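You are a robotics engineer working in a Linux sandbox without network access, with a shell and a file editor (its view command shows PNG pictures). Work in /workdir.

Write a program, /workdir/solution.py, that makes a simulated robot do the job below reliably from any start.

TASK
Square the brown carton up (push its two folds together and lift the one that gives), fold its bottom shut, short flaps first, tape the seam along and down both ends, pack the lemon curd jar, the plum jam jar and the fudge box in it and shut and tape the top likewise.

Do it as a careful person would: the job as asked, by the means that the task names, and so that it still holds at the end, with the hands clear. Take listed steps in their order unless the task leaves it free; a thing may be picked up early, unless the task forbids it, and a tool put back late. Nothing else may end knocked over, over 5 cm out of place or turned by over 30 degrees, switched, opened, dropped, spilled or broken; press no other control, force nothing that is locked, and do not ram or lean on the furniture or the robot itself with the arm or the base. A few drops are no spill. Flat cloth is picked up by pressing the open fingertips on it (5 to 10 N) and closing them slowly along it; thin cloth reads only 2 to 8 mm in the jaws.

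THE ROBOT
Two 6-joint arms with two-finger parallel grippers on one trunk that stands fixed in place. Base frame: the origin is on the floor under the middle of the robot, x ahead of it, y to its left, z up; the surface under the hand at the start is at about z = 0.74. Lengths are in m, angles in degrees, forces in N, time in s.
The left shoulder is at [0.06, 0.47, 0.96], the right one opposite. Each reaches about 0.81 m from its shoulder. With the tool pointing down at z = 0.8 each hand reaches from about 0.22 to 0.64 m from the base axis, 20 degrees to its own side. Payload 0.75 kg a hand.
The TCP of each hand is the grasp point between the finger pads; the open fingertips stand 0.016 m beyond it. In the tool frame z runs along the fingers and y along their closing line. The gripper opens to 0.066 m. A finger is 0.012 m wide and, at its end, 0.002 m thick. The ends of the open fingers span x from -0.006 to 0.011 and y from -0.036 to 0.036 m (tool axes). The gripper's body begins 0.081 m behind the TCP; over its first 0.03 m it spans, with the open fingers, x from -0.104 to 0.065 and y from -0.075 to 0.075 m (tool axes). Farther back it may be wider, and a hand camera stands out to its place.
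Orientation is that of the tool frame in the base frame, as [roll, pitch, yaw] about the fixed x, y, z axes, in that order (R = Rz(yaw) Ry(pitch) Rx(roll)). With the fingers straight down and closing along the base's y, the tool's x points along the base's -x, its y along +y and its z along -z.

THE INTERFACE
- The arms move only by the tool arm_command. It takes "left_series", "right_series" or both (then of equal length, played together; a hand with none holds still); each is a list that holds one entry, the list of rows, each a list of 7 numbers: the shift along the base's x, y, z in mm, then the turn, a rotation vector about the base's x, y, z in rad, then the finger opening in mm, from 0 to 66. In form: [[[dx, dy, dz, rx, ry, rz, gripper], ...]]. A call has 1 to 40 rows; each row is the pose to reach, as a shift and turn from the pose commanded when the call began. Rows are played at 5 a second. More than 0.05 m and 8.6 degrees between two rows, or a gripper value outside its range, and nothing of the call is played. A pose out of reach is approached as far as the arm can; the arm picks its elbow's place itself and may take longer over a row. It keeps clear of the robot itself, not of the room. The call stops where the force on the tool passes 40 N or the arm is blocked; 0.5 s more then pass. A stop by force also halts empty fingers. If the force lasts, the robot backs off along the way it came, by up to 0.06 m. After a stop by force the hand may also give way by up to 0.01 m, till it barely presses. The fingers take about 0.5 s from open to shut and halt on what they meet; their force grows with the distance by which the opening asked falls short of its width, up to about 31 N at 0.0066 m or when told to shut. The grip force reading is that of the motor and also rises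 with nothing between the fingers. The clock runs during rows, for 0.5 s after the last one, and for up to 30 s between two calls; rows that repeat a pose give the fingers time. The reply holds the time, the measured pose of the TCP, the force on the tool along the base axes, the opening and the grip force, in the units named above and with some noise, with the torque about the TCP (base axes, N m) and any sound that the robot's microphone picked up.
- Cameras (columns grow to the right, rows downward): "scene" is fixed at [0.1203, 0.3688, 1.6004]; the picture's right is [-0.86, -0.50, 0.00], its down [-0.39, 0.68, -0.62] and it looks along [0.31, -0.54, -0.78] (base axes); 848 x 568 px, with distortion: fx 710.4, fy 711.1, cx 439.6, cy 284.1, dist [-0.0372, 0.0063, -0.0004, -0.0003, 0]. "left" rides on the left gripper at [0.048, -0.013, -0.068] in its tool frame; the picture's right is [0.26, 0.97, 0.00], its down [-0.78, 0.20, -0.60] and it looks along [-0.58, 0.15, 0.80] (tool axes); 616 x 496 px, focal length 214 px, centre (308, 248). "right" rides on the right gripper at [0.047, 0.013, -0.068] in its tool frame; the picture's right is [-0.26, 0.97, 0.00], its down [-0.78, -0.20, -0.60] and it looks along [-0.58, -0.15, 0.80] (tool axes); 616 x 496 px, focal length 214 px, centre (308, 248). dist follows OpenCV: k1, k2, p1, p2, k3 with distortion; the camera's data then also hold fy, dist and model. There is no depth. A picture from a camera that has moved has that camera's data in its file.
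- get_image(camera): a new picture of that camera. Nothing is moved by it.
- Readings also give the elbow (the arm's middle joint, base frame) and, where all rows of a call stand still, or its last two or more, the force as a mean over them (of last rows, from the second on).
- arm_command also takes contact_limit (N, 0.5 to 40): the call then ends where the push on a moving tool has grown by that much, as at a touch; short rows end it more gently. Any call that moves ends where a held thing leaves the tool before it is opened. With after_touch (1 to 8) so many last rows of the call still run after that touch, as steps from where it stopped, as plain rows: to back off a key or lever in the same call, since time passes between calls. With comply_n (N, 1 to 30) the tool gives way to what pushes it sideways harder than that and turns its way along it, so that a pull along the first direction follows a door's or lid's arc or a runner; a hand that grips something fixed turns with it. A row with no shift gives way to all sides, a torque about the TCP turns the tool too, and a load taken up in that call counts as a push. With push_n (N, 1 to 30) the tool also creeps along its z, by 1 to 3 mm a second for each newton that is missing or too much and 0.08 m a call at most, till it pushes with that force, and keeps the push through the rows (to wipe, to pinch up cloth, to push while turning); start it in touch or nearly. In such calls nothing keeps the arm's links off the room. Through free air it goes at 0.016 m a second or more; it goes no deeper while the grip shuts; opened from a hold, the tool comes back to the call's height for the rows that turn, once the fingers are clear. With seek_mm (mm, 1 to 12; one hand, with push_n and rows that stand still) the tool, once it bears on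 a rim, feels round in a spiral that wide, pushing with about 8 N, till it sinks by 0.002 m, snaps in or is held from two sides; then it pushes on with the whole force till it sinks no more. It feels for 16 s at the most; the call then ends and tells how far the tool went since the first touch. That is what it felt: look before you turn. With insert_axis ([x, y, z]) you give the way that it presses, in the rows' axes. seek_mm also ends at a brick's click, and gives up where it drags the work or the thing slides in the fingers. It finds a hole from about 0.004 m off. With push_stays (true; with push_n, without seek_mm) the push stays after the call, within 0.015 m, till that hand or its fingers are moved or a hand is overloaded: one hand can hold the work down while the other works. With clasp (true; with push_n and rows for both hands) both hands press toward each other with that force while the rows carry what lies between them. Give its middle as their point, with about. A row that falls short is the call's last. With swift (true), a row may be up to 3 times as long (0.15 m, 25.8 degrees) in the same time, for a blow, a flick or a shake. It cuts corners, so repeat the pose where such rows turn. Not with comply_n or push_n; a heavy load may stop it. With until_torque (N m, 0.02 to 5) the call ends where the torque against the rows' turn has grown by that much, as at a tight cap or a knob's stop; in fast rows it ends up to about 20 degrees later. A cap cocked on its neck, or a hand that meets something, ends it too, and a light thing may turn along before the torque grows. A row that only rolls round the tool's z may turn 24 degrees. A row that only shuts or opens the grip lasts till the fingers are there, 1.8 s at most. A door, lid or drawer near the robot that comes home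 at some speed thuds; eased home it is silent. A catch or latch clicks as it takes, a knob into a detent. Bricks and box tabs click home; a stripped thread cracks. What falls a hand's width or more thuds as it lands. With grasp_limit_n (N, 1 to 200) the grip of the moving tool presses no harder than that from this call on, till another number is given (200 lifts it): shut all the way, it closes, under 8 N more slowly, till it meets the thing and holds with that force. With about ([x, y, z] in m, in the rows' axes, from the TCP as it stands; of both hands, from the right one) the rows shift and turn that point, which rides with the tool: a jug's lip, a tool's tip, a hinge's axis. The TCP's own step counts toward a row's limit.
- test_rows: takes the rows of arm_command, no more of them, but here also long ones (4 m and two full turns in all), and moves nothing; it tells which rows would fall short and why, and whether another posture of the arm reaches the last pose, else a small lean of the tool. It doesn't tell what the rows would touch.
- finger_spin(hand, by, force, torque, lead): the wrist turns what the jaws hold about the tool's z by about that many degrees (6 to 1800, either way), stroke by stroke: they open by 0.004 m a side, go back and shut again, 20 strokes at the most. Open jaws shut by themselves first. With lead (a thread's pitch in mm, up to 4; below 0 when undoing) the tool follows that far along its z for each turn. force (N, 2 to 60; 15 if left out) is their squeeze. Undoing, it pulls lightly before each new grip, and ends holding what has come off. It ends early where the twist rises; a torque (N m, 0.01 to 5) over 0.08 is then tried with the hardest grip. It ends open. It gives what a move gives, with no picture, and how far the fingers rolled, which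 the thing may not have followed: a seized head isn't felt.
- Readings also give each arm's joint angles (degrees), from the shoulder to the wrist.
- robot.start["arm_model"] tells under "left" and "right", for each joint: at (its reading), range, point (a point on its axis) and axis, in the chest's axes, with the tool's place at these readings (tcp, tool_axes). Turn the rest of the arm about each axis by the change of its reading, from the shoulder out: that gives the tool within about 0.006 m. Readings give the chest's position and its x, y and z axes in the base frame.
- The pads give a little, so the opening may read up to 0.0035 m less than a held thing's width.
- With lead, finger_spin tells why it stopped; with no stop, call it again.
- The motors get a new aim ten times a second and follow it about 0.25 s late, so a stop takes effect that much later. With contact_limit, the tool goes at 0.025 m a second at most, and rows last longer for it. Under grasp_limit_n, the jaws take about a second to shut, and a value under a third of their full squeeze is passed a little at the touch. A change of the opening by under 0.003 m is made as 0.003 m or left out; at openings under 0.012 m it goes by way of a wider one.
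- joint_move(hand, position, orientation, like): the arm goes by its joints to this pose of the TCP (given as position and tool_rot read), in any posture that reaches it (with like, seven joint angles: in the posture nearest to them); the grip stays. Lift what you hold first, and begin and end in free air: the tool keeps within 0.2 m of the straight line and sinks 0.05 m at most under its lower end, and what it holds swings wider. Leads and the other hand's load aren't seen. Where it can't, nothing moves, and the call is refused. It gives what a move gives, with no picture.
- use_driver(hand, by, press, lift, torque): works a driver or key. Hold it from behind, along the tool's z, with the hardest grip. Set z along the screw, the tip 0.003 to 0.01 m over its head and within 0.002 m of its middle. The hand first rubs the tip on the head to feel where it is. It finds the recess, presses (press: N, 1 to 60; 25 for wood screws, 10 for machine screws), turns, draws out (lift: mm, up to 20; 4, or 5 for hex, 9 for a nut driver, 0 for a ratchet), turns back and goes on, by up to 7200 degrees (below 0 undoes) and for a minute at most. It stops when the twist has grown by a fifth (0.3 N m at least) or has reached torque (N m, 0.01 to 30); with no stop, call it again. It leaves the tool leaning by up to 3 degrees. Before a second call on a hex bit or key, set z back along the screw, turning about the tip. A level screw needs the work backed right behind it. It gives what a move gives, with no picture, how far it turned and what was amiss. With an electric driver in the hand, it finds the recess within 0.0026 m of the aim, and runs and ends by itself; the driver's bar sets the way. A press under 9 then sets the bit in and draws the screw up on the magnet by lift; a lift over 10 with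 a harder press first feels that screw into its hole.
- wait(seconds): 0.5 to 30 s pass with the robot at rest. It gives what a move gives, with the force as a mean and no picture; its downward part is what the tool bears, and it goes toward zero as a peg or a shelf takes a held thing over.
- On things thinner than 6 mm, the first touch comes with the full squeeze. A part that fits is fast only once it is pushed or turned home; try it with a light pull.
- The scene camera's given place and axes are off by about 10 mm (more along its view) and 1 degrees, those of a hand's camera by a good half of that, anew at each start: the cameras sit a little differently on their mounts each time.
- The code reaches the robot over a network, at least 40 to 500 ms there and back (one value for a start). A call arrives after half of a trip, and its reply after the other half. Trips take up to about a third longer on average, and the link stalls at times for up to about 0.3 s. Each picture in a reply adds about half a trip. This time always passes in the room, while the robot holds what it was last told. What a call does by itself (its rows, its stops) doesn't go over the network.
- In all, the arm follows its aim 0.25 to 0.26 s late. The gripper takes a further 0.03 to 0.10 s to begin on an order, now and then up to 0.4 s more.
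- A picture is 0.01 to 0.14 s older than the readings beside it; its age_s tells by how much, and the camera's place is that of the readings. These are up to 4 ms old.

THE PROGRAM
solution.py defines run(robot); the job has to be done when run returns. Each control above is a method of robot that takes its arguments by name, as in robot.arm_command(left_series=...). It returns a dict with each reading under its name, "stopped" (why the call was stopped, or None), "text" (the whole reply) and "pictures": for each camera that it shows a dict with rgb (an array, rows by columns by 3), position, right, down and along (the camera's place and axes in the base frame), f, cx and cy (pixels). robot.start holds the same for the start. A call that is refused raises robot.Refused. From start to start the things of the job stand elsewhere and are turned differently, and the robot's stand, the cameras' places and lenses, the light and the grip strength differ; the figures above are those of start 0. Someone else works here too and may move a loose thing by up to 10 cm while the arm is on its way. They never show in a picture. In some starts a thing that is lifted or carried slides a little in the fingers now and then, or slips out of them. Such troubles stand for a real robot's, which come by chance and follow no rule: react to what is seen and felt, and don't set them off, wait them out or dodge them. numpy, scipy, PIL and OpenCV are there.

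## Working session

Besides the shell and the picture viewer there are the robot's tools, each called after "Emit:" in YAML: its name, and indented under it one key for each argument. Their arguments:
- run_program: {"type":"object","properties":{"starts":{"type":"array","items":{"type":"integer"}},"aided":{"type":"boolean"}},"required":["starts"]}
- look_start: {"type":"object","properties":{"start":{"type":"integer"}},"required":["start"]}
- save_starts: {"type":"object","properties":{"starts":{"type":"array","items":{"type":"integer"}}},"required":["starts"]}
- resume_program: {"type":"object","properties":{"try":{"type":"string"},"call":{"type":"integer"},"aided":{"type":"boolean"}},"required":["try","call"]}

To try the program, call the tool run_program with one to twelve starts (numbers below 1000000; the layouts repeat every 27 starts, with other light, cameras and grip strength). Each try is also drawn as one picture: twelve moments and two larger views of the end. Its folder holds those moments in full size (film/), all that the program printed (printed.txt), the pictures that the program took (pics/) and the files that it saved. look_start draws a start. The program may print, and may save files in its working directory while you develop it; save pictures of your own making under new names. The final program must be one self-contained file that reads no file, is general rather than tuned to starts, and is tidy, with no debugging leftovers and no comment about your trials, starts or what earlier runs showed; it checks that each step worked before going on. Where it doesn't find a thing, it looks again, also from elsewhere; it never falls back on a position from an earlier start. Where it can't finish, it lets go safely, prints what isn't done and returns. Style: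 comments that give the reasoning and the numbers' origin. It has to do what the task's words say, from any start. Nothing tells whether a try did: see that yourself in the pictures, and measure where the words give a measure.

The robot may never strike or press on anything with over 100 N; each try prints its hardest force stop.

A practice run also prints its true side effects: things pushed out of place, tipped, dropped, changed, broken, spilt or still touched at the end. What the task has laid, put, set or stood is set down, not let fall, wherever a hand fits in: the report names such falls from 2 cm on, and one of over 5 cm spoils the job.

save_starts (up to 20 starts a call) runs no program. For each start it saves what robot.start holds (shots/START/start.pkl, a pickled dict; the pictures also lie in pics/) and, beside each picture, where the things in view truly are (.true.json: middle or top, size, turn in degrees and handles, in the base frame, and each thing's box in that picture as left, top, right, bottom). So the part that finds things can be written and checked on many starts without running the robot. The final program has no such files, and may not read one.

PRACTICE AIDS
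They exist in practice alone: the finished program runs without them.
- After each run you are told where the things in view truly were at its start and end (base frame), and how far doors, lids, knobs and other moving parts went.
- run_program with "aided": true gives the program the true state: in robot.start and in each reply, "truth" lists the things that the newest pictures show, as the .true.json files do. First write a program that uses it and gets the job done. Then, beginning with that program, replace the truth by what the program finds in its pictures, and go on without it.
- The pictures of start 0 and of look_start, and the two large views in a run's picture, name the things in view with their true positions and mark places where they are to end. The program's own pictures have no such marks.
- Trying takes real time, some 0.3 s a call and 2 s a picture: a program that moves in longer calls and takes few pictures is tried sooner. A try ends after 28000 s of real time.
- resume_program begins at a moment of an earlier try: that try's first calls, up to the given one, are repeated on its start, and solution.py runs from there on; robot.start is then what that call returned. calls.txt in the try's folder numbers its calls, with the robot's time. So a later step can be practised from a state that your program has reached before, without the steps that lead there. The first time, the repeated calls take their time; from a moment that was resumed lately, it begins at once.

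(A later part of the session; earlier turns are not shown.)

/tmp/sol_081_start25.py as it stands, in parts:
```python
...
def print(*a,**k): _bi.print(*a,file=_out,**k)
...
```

View /workdir/v/b.png

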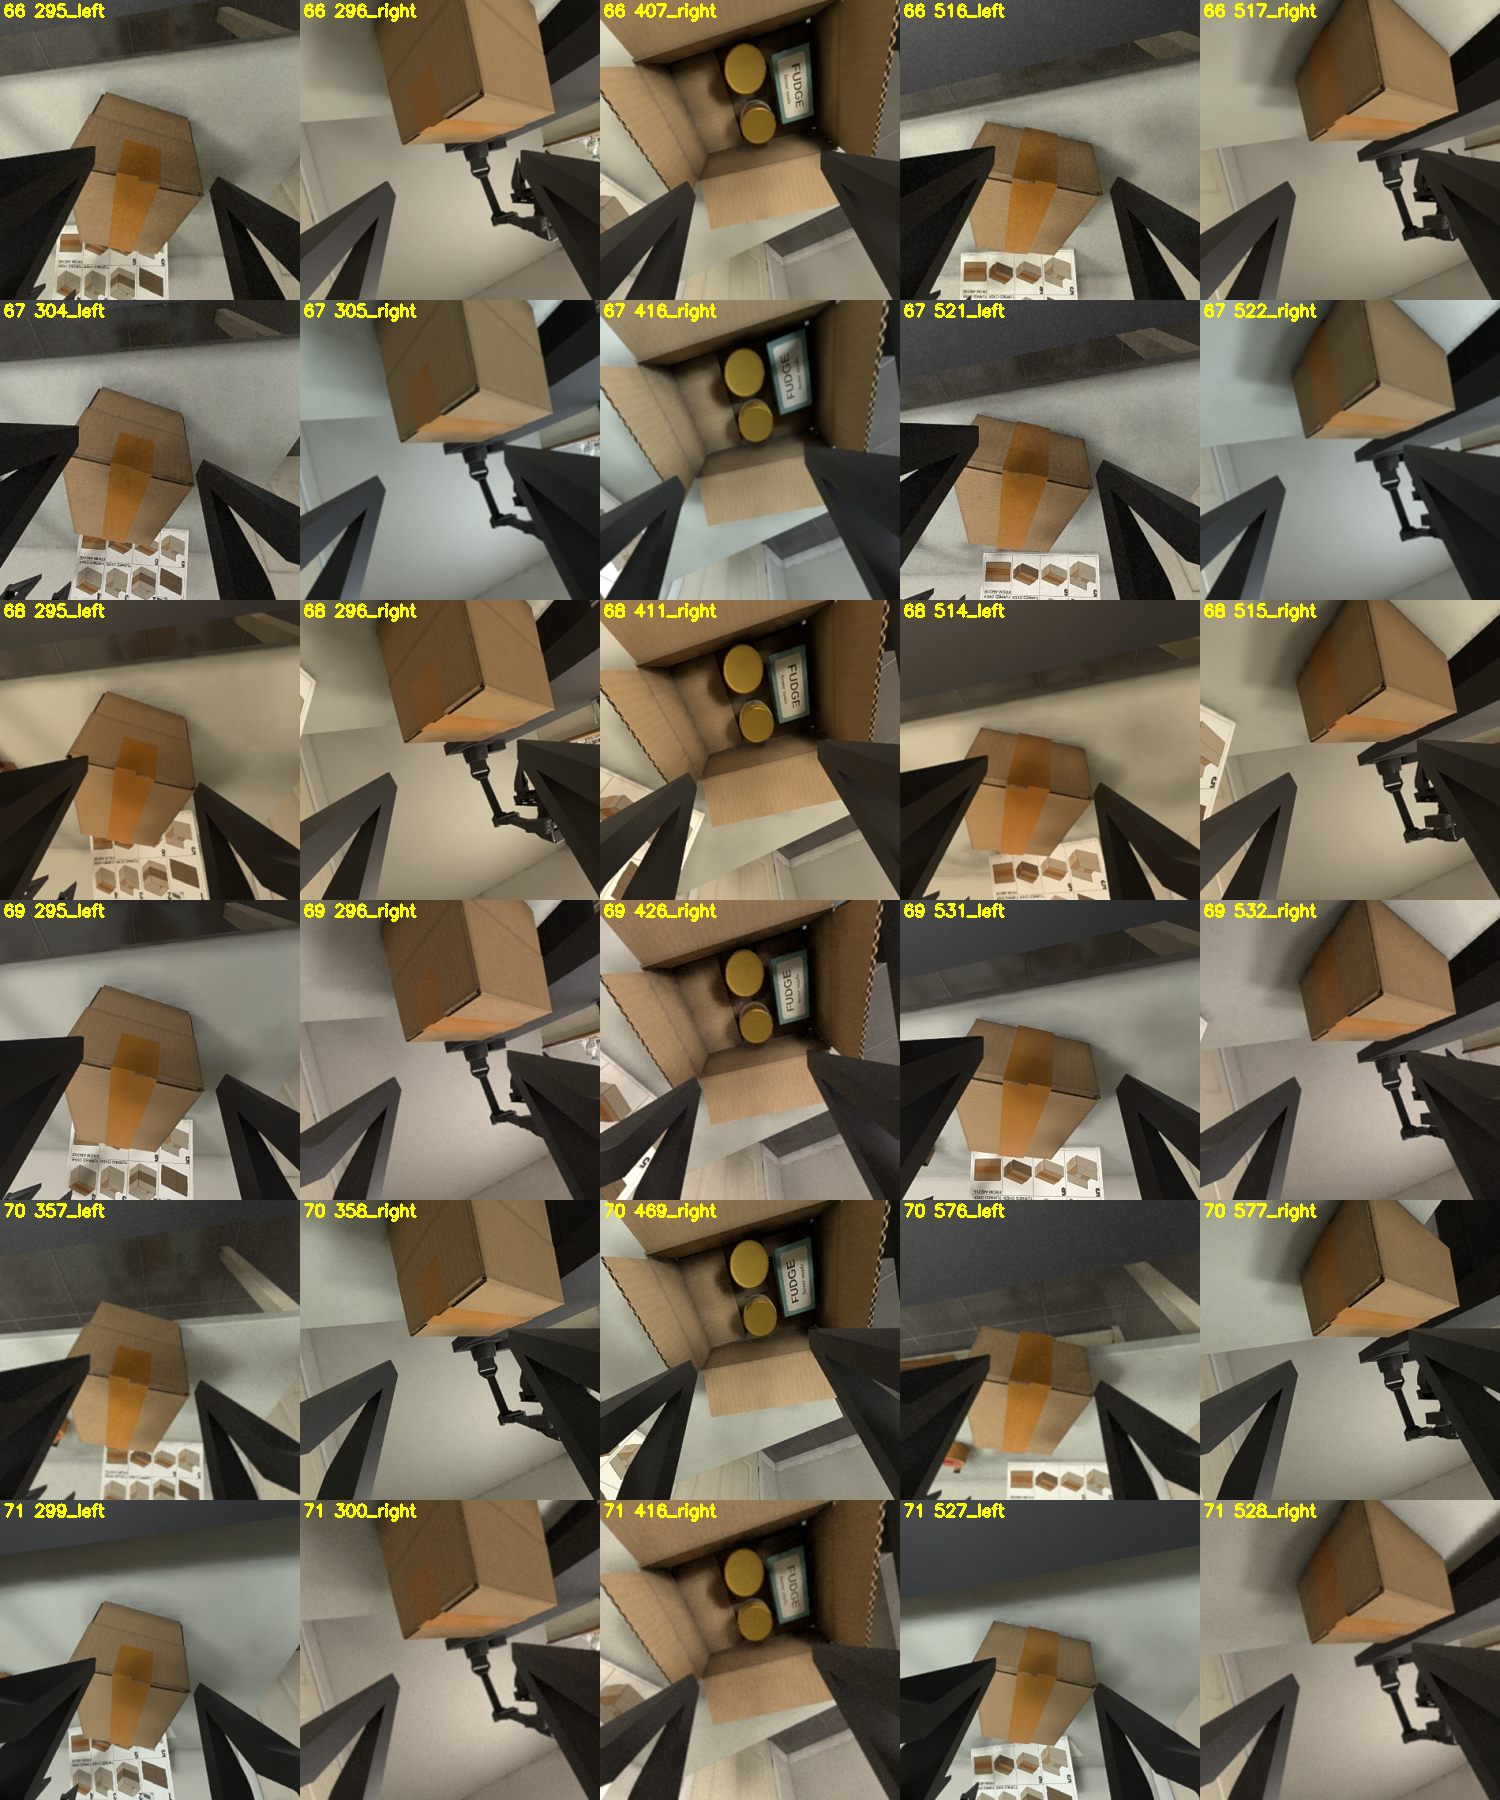

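View /workdir/v/a.png

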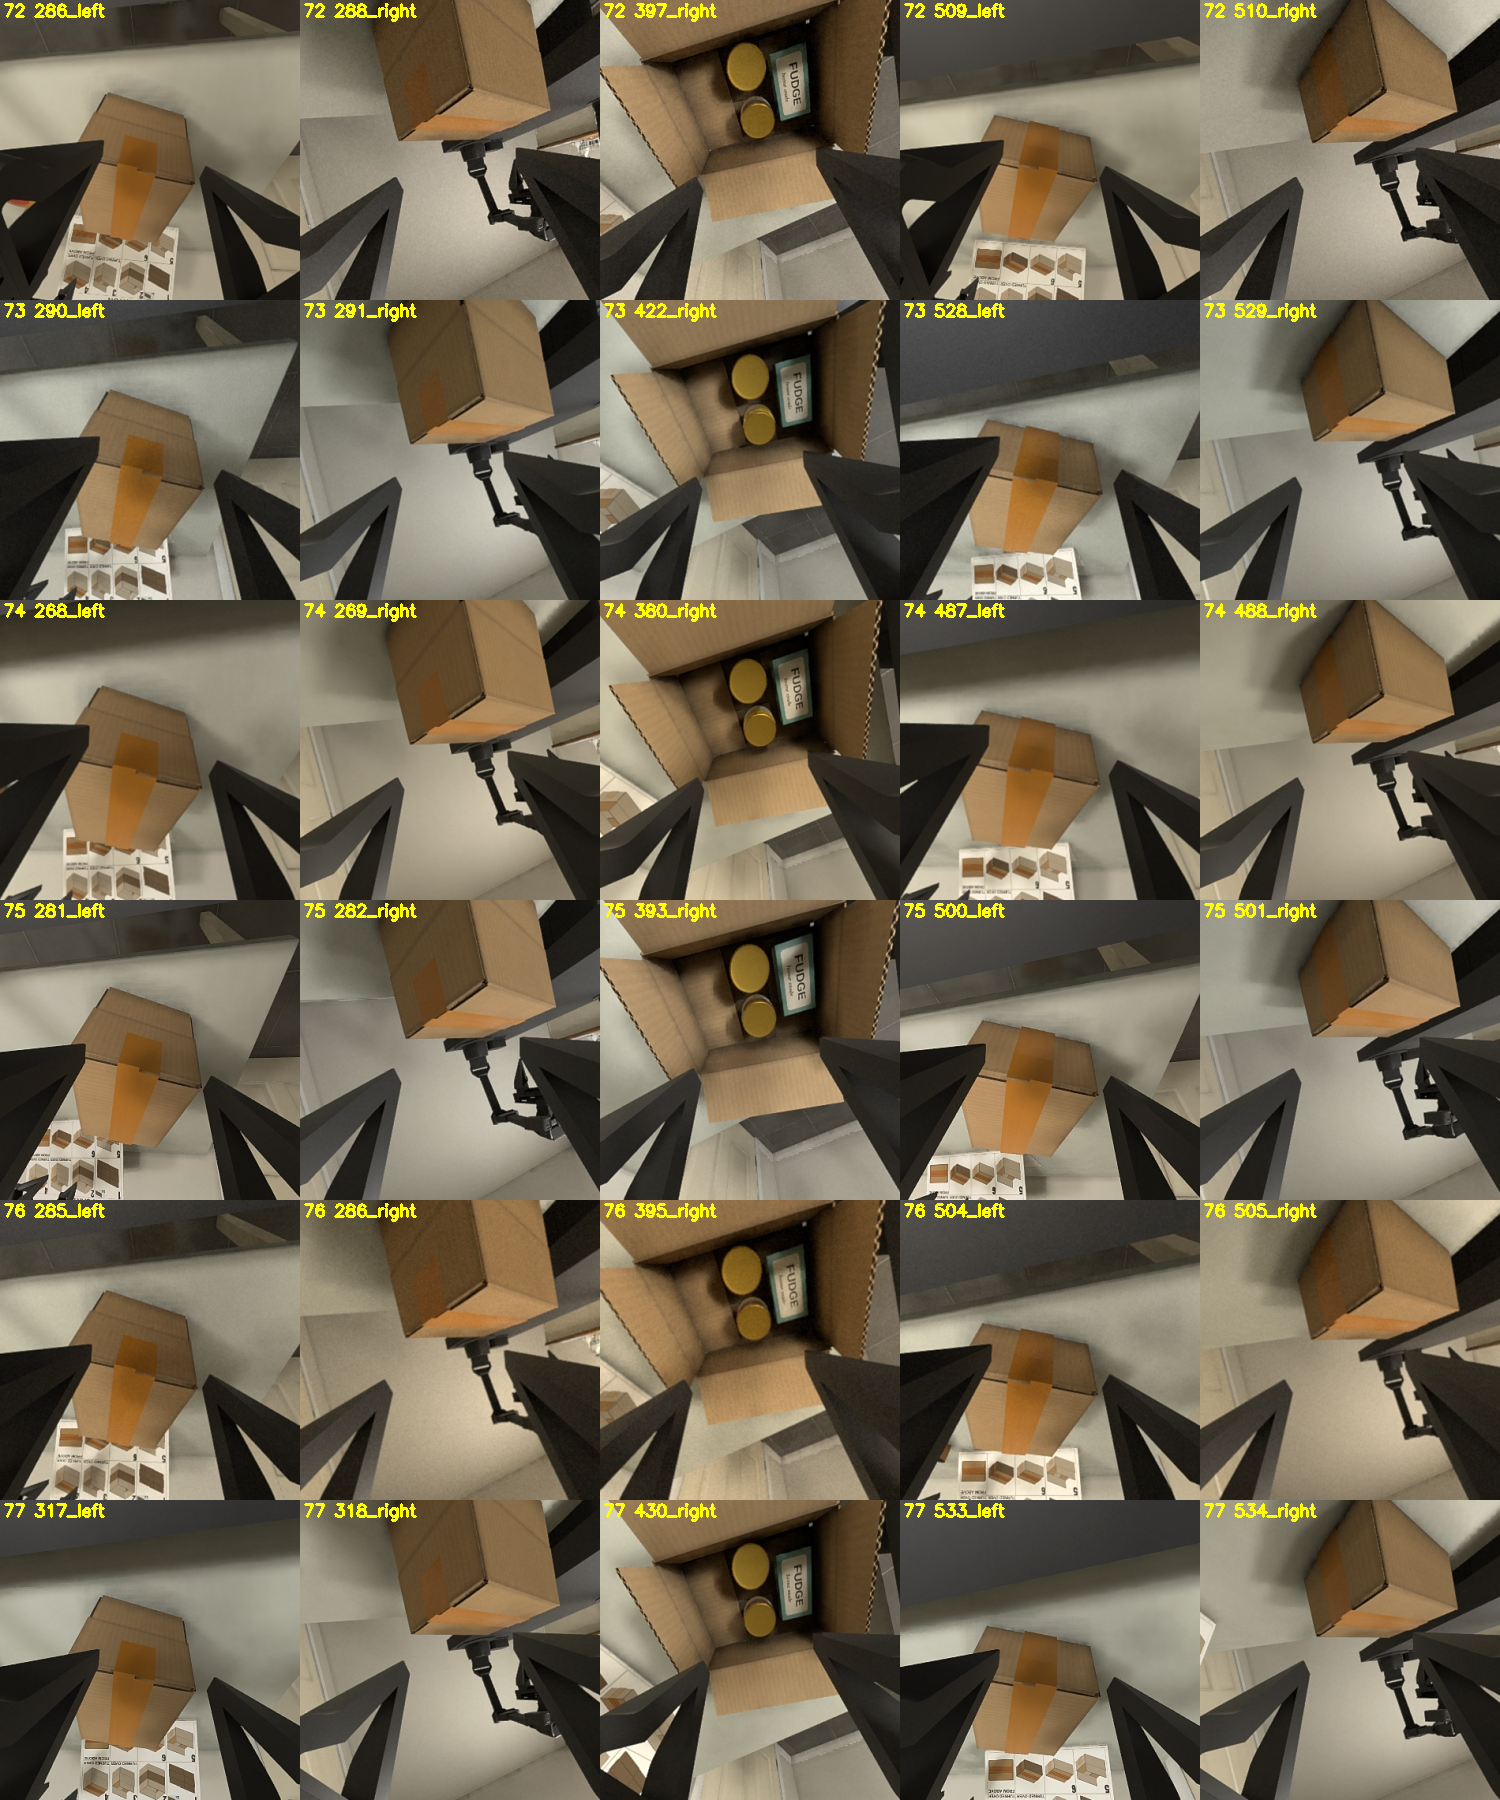

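```bash
cd /workdir; cp solution.py /tmp/solution_100.py; cp -r src /tmp/src_100; cat > dev/inc.py <<'E'
import glob,cv2,numpy as np,json,sys
run=sys.argv[1]; rows=[]
for k in sys.argv[2:]:
    P=sorted(glob.glob(f'runs/{run}_start{k}/pics/*.png'),key=lambda f:int(f.split('/')[-1].split('_')[0]))
    P=[f for f in P if 'scene' not in f]; J=[json.load(open(f[:-4]+'.json')) for f in P]
    hi=[i for i,j in enumerate(J) if 'left' in P[i] and j['position'][2]>1.15 and j['position'][0]<0.3 and 0.03<j['position'][1]<0.22 and i>8 and i+5<len(P) and J[i+2]['position'][2]>1.1 and J[i+4]['position'][2]>1.1 and J[i+5]['position'][1]<-0.6]
    print(k,[P[i].split('/')[-1] for i in hi],len(P))
    def tile(f):
        a=cv2.imread(f)[:400,60:560]; a=np.clip(a*(170/np.percentile(a,90)),0,255).astype(np.uint8)
        a=cv2.resize(a,(350,280),interpolation=cv2.INTER_AREA); cv2.putText(a,k+' '+f.split('/')[-1][:-4],(3,16),0,0.55,(0,255,255),2); return a
    for i in hi: rows.append(np.hstack([tile(P[i+d]) for d in (-2,-1,0,1)]))
cv2.imwrite('v/a.png',np.vstack(rows))
E
python3 dev/inc.py 100 69 70 73 77
```

```text
69 ['389_left.png'] 99
70 ['140_left.png', '169_left.png'] 104
73 ['077_left.png', '329_left.png'] 100
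77 ['160_left.png'] 99
```

View /workdir/v/a.png

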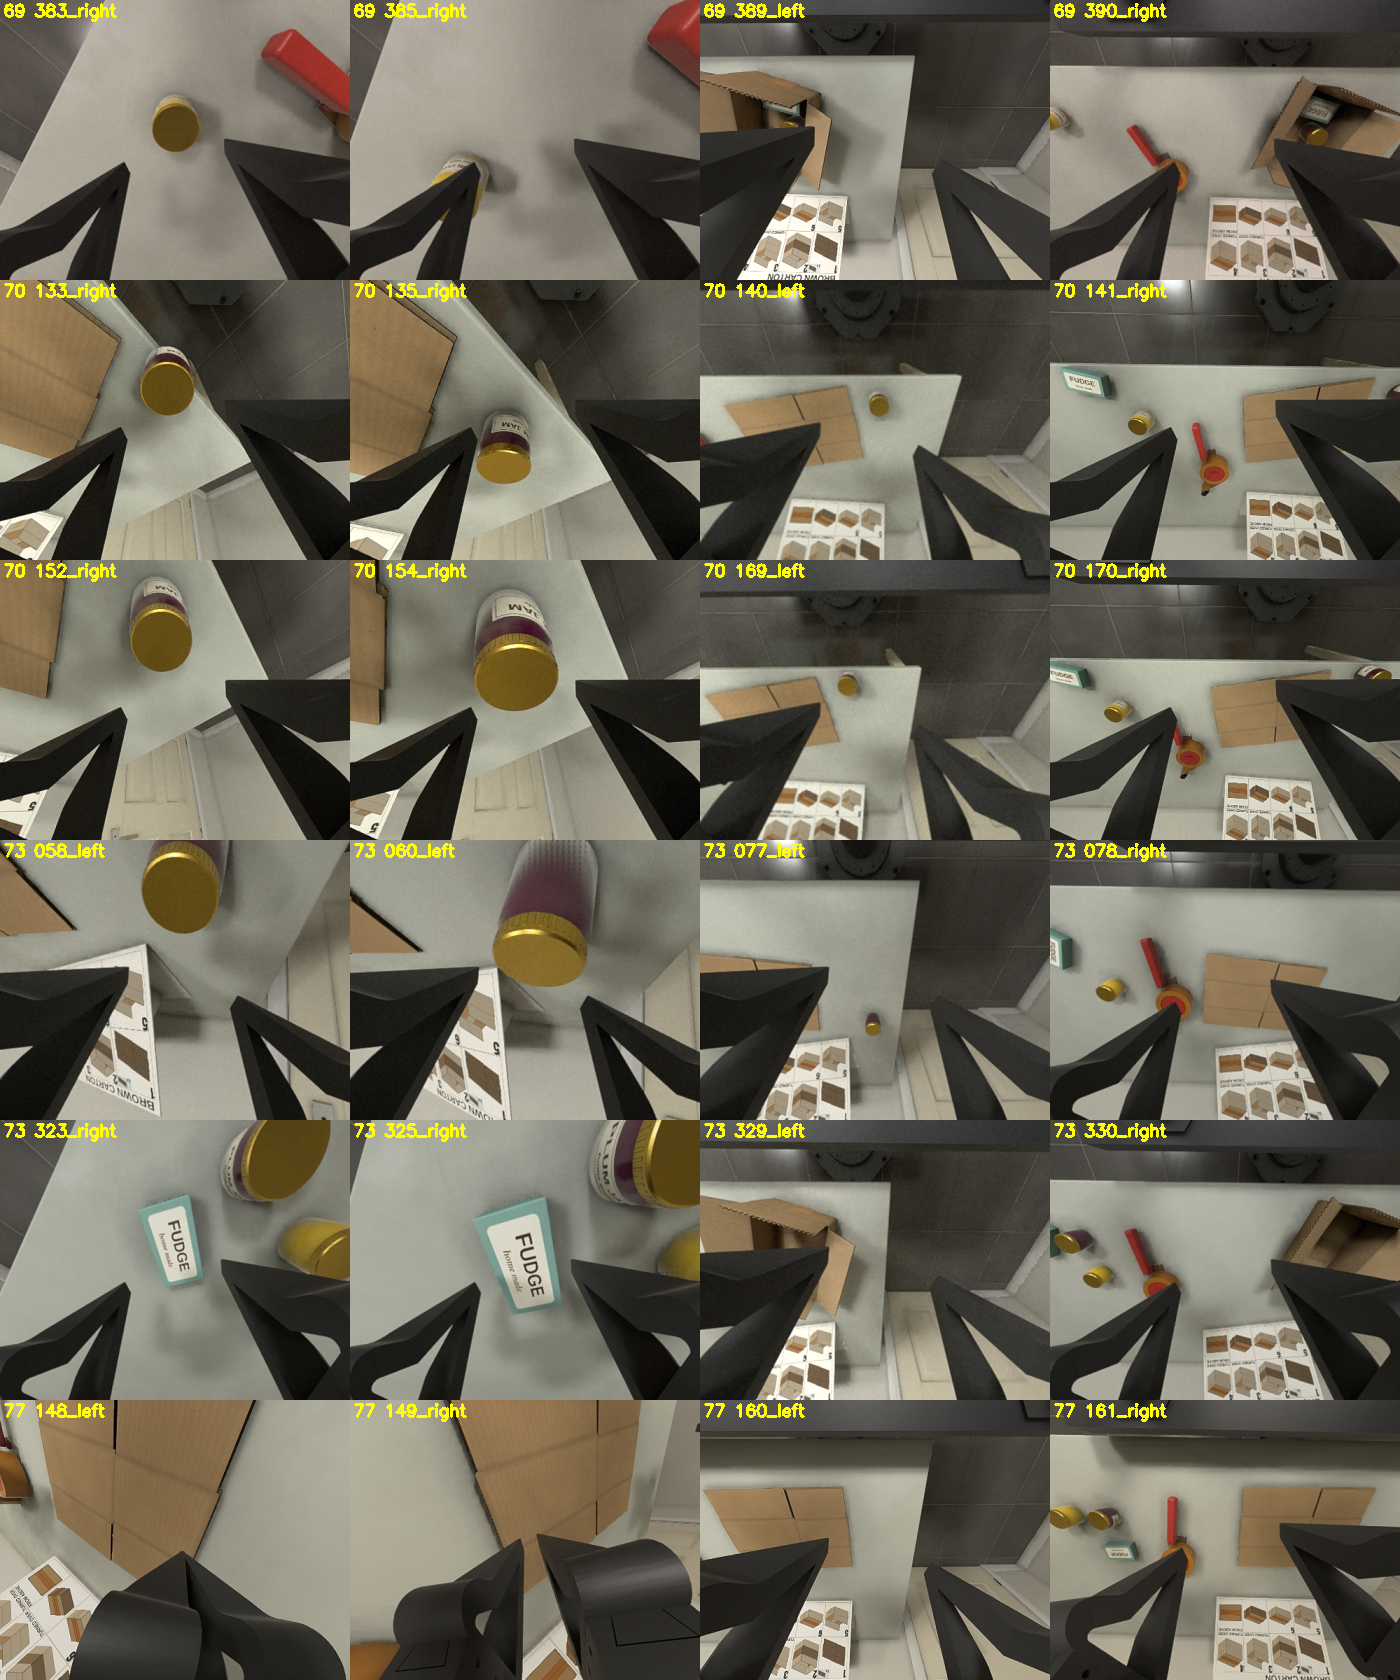

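```bash
cd /workdir && md5sum solution.py /tmp/solution_100.py runs/100_start66/solution.py && python3 -m py_compile solution.py && wc -l solution.py && grep -nE "open\(|pickle|truth|imwrite|\.save\(|np\.load" solution.py | head
```

```text
31ef96a48ea641cf2920a52fcfcfc95f  solution.py
31ef96a48ea641cf2920a52fcfcfc95f  /tmp/solution_100.py
31ef96a48ea641cf2920a52fcfcfc95f  runs/100_start66/solution.py
2252 solution.py
```

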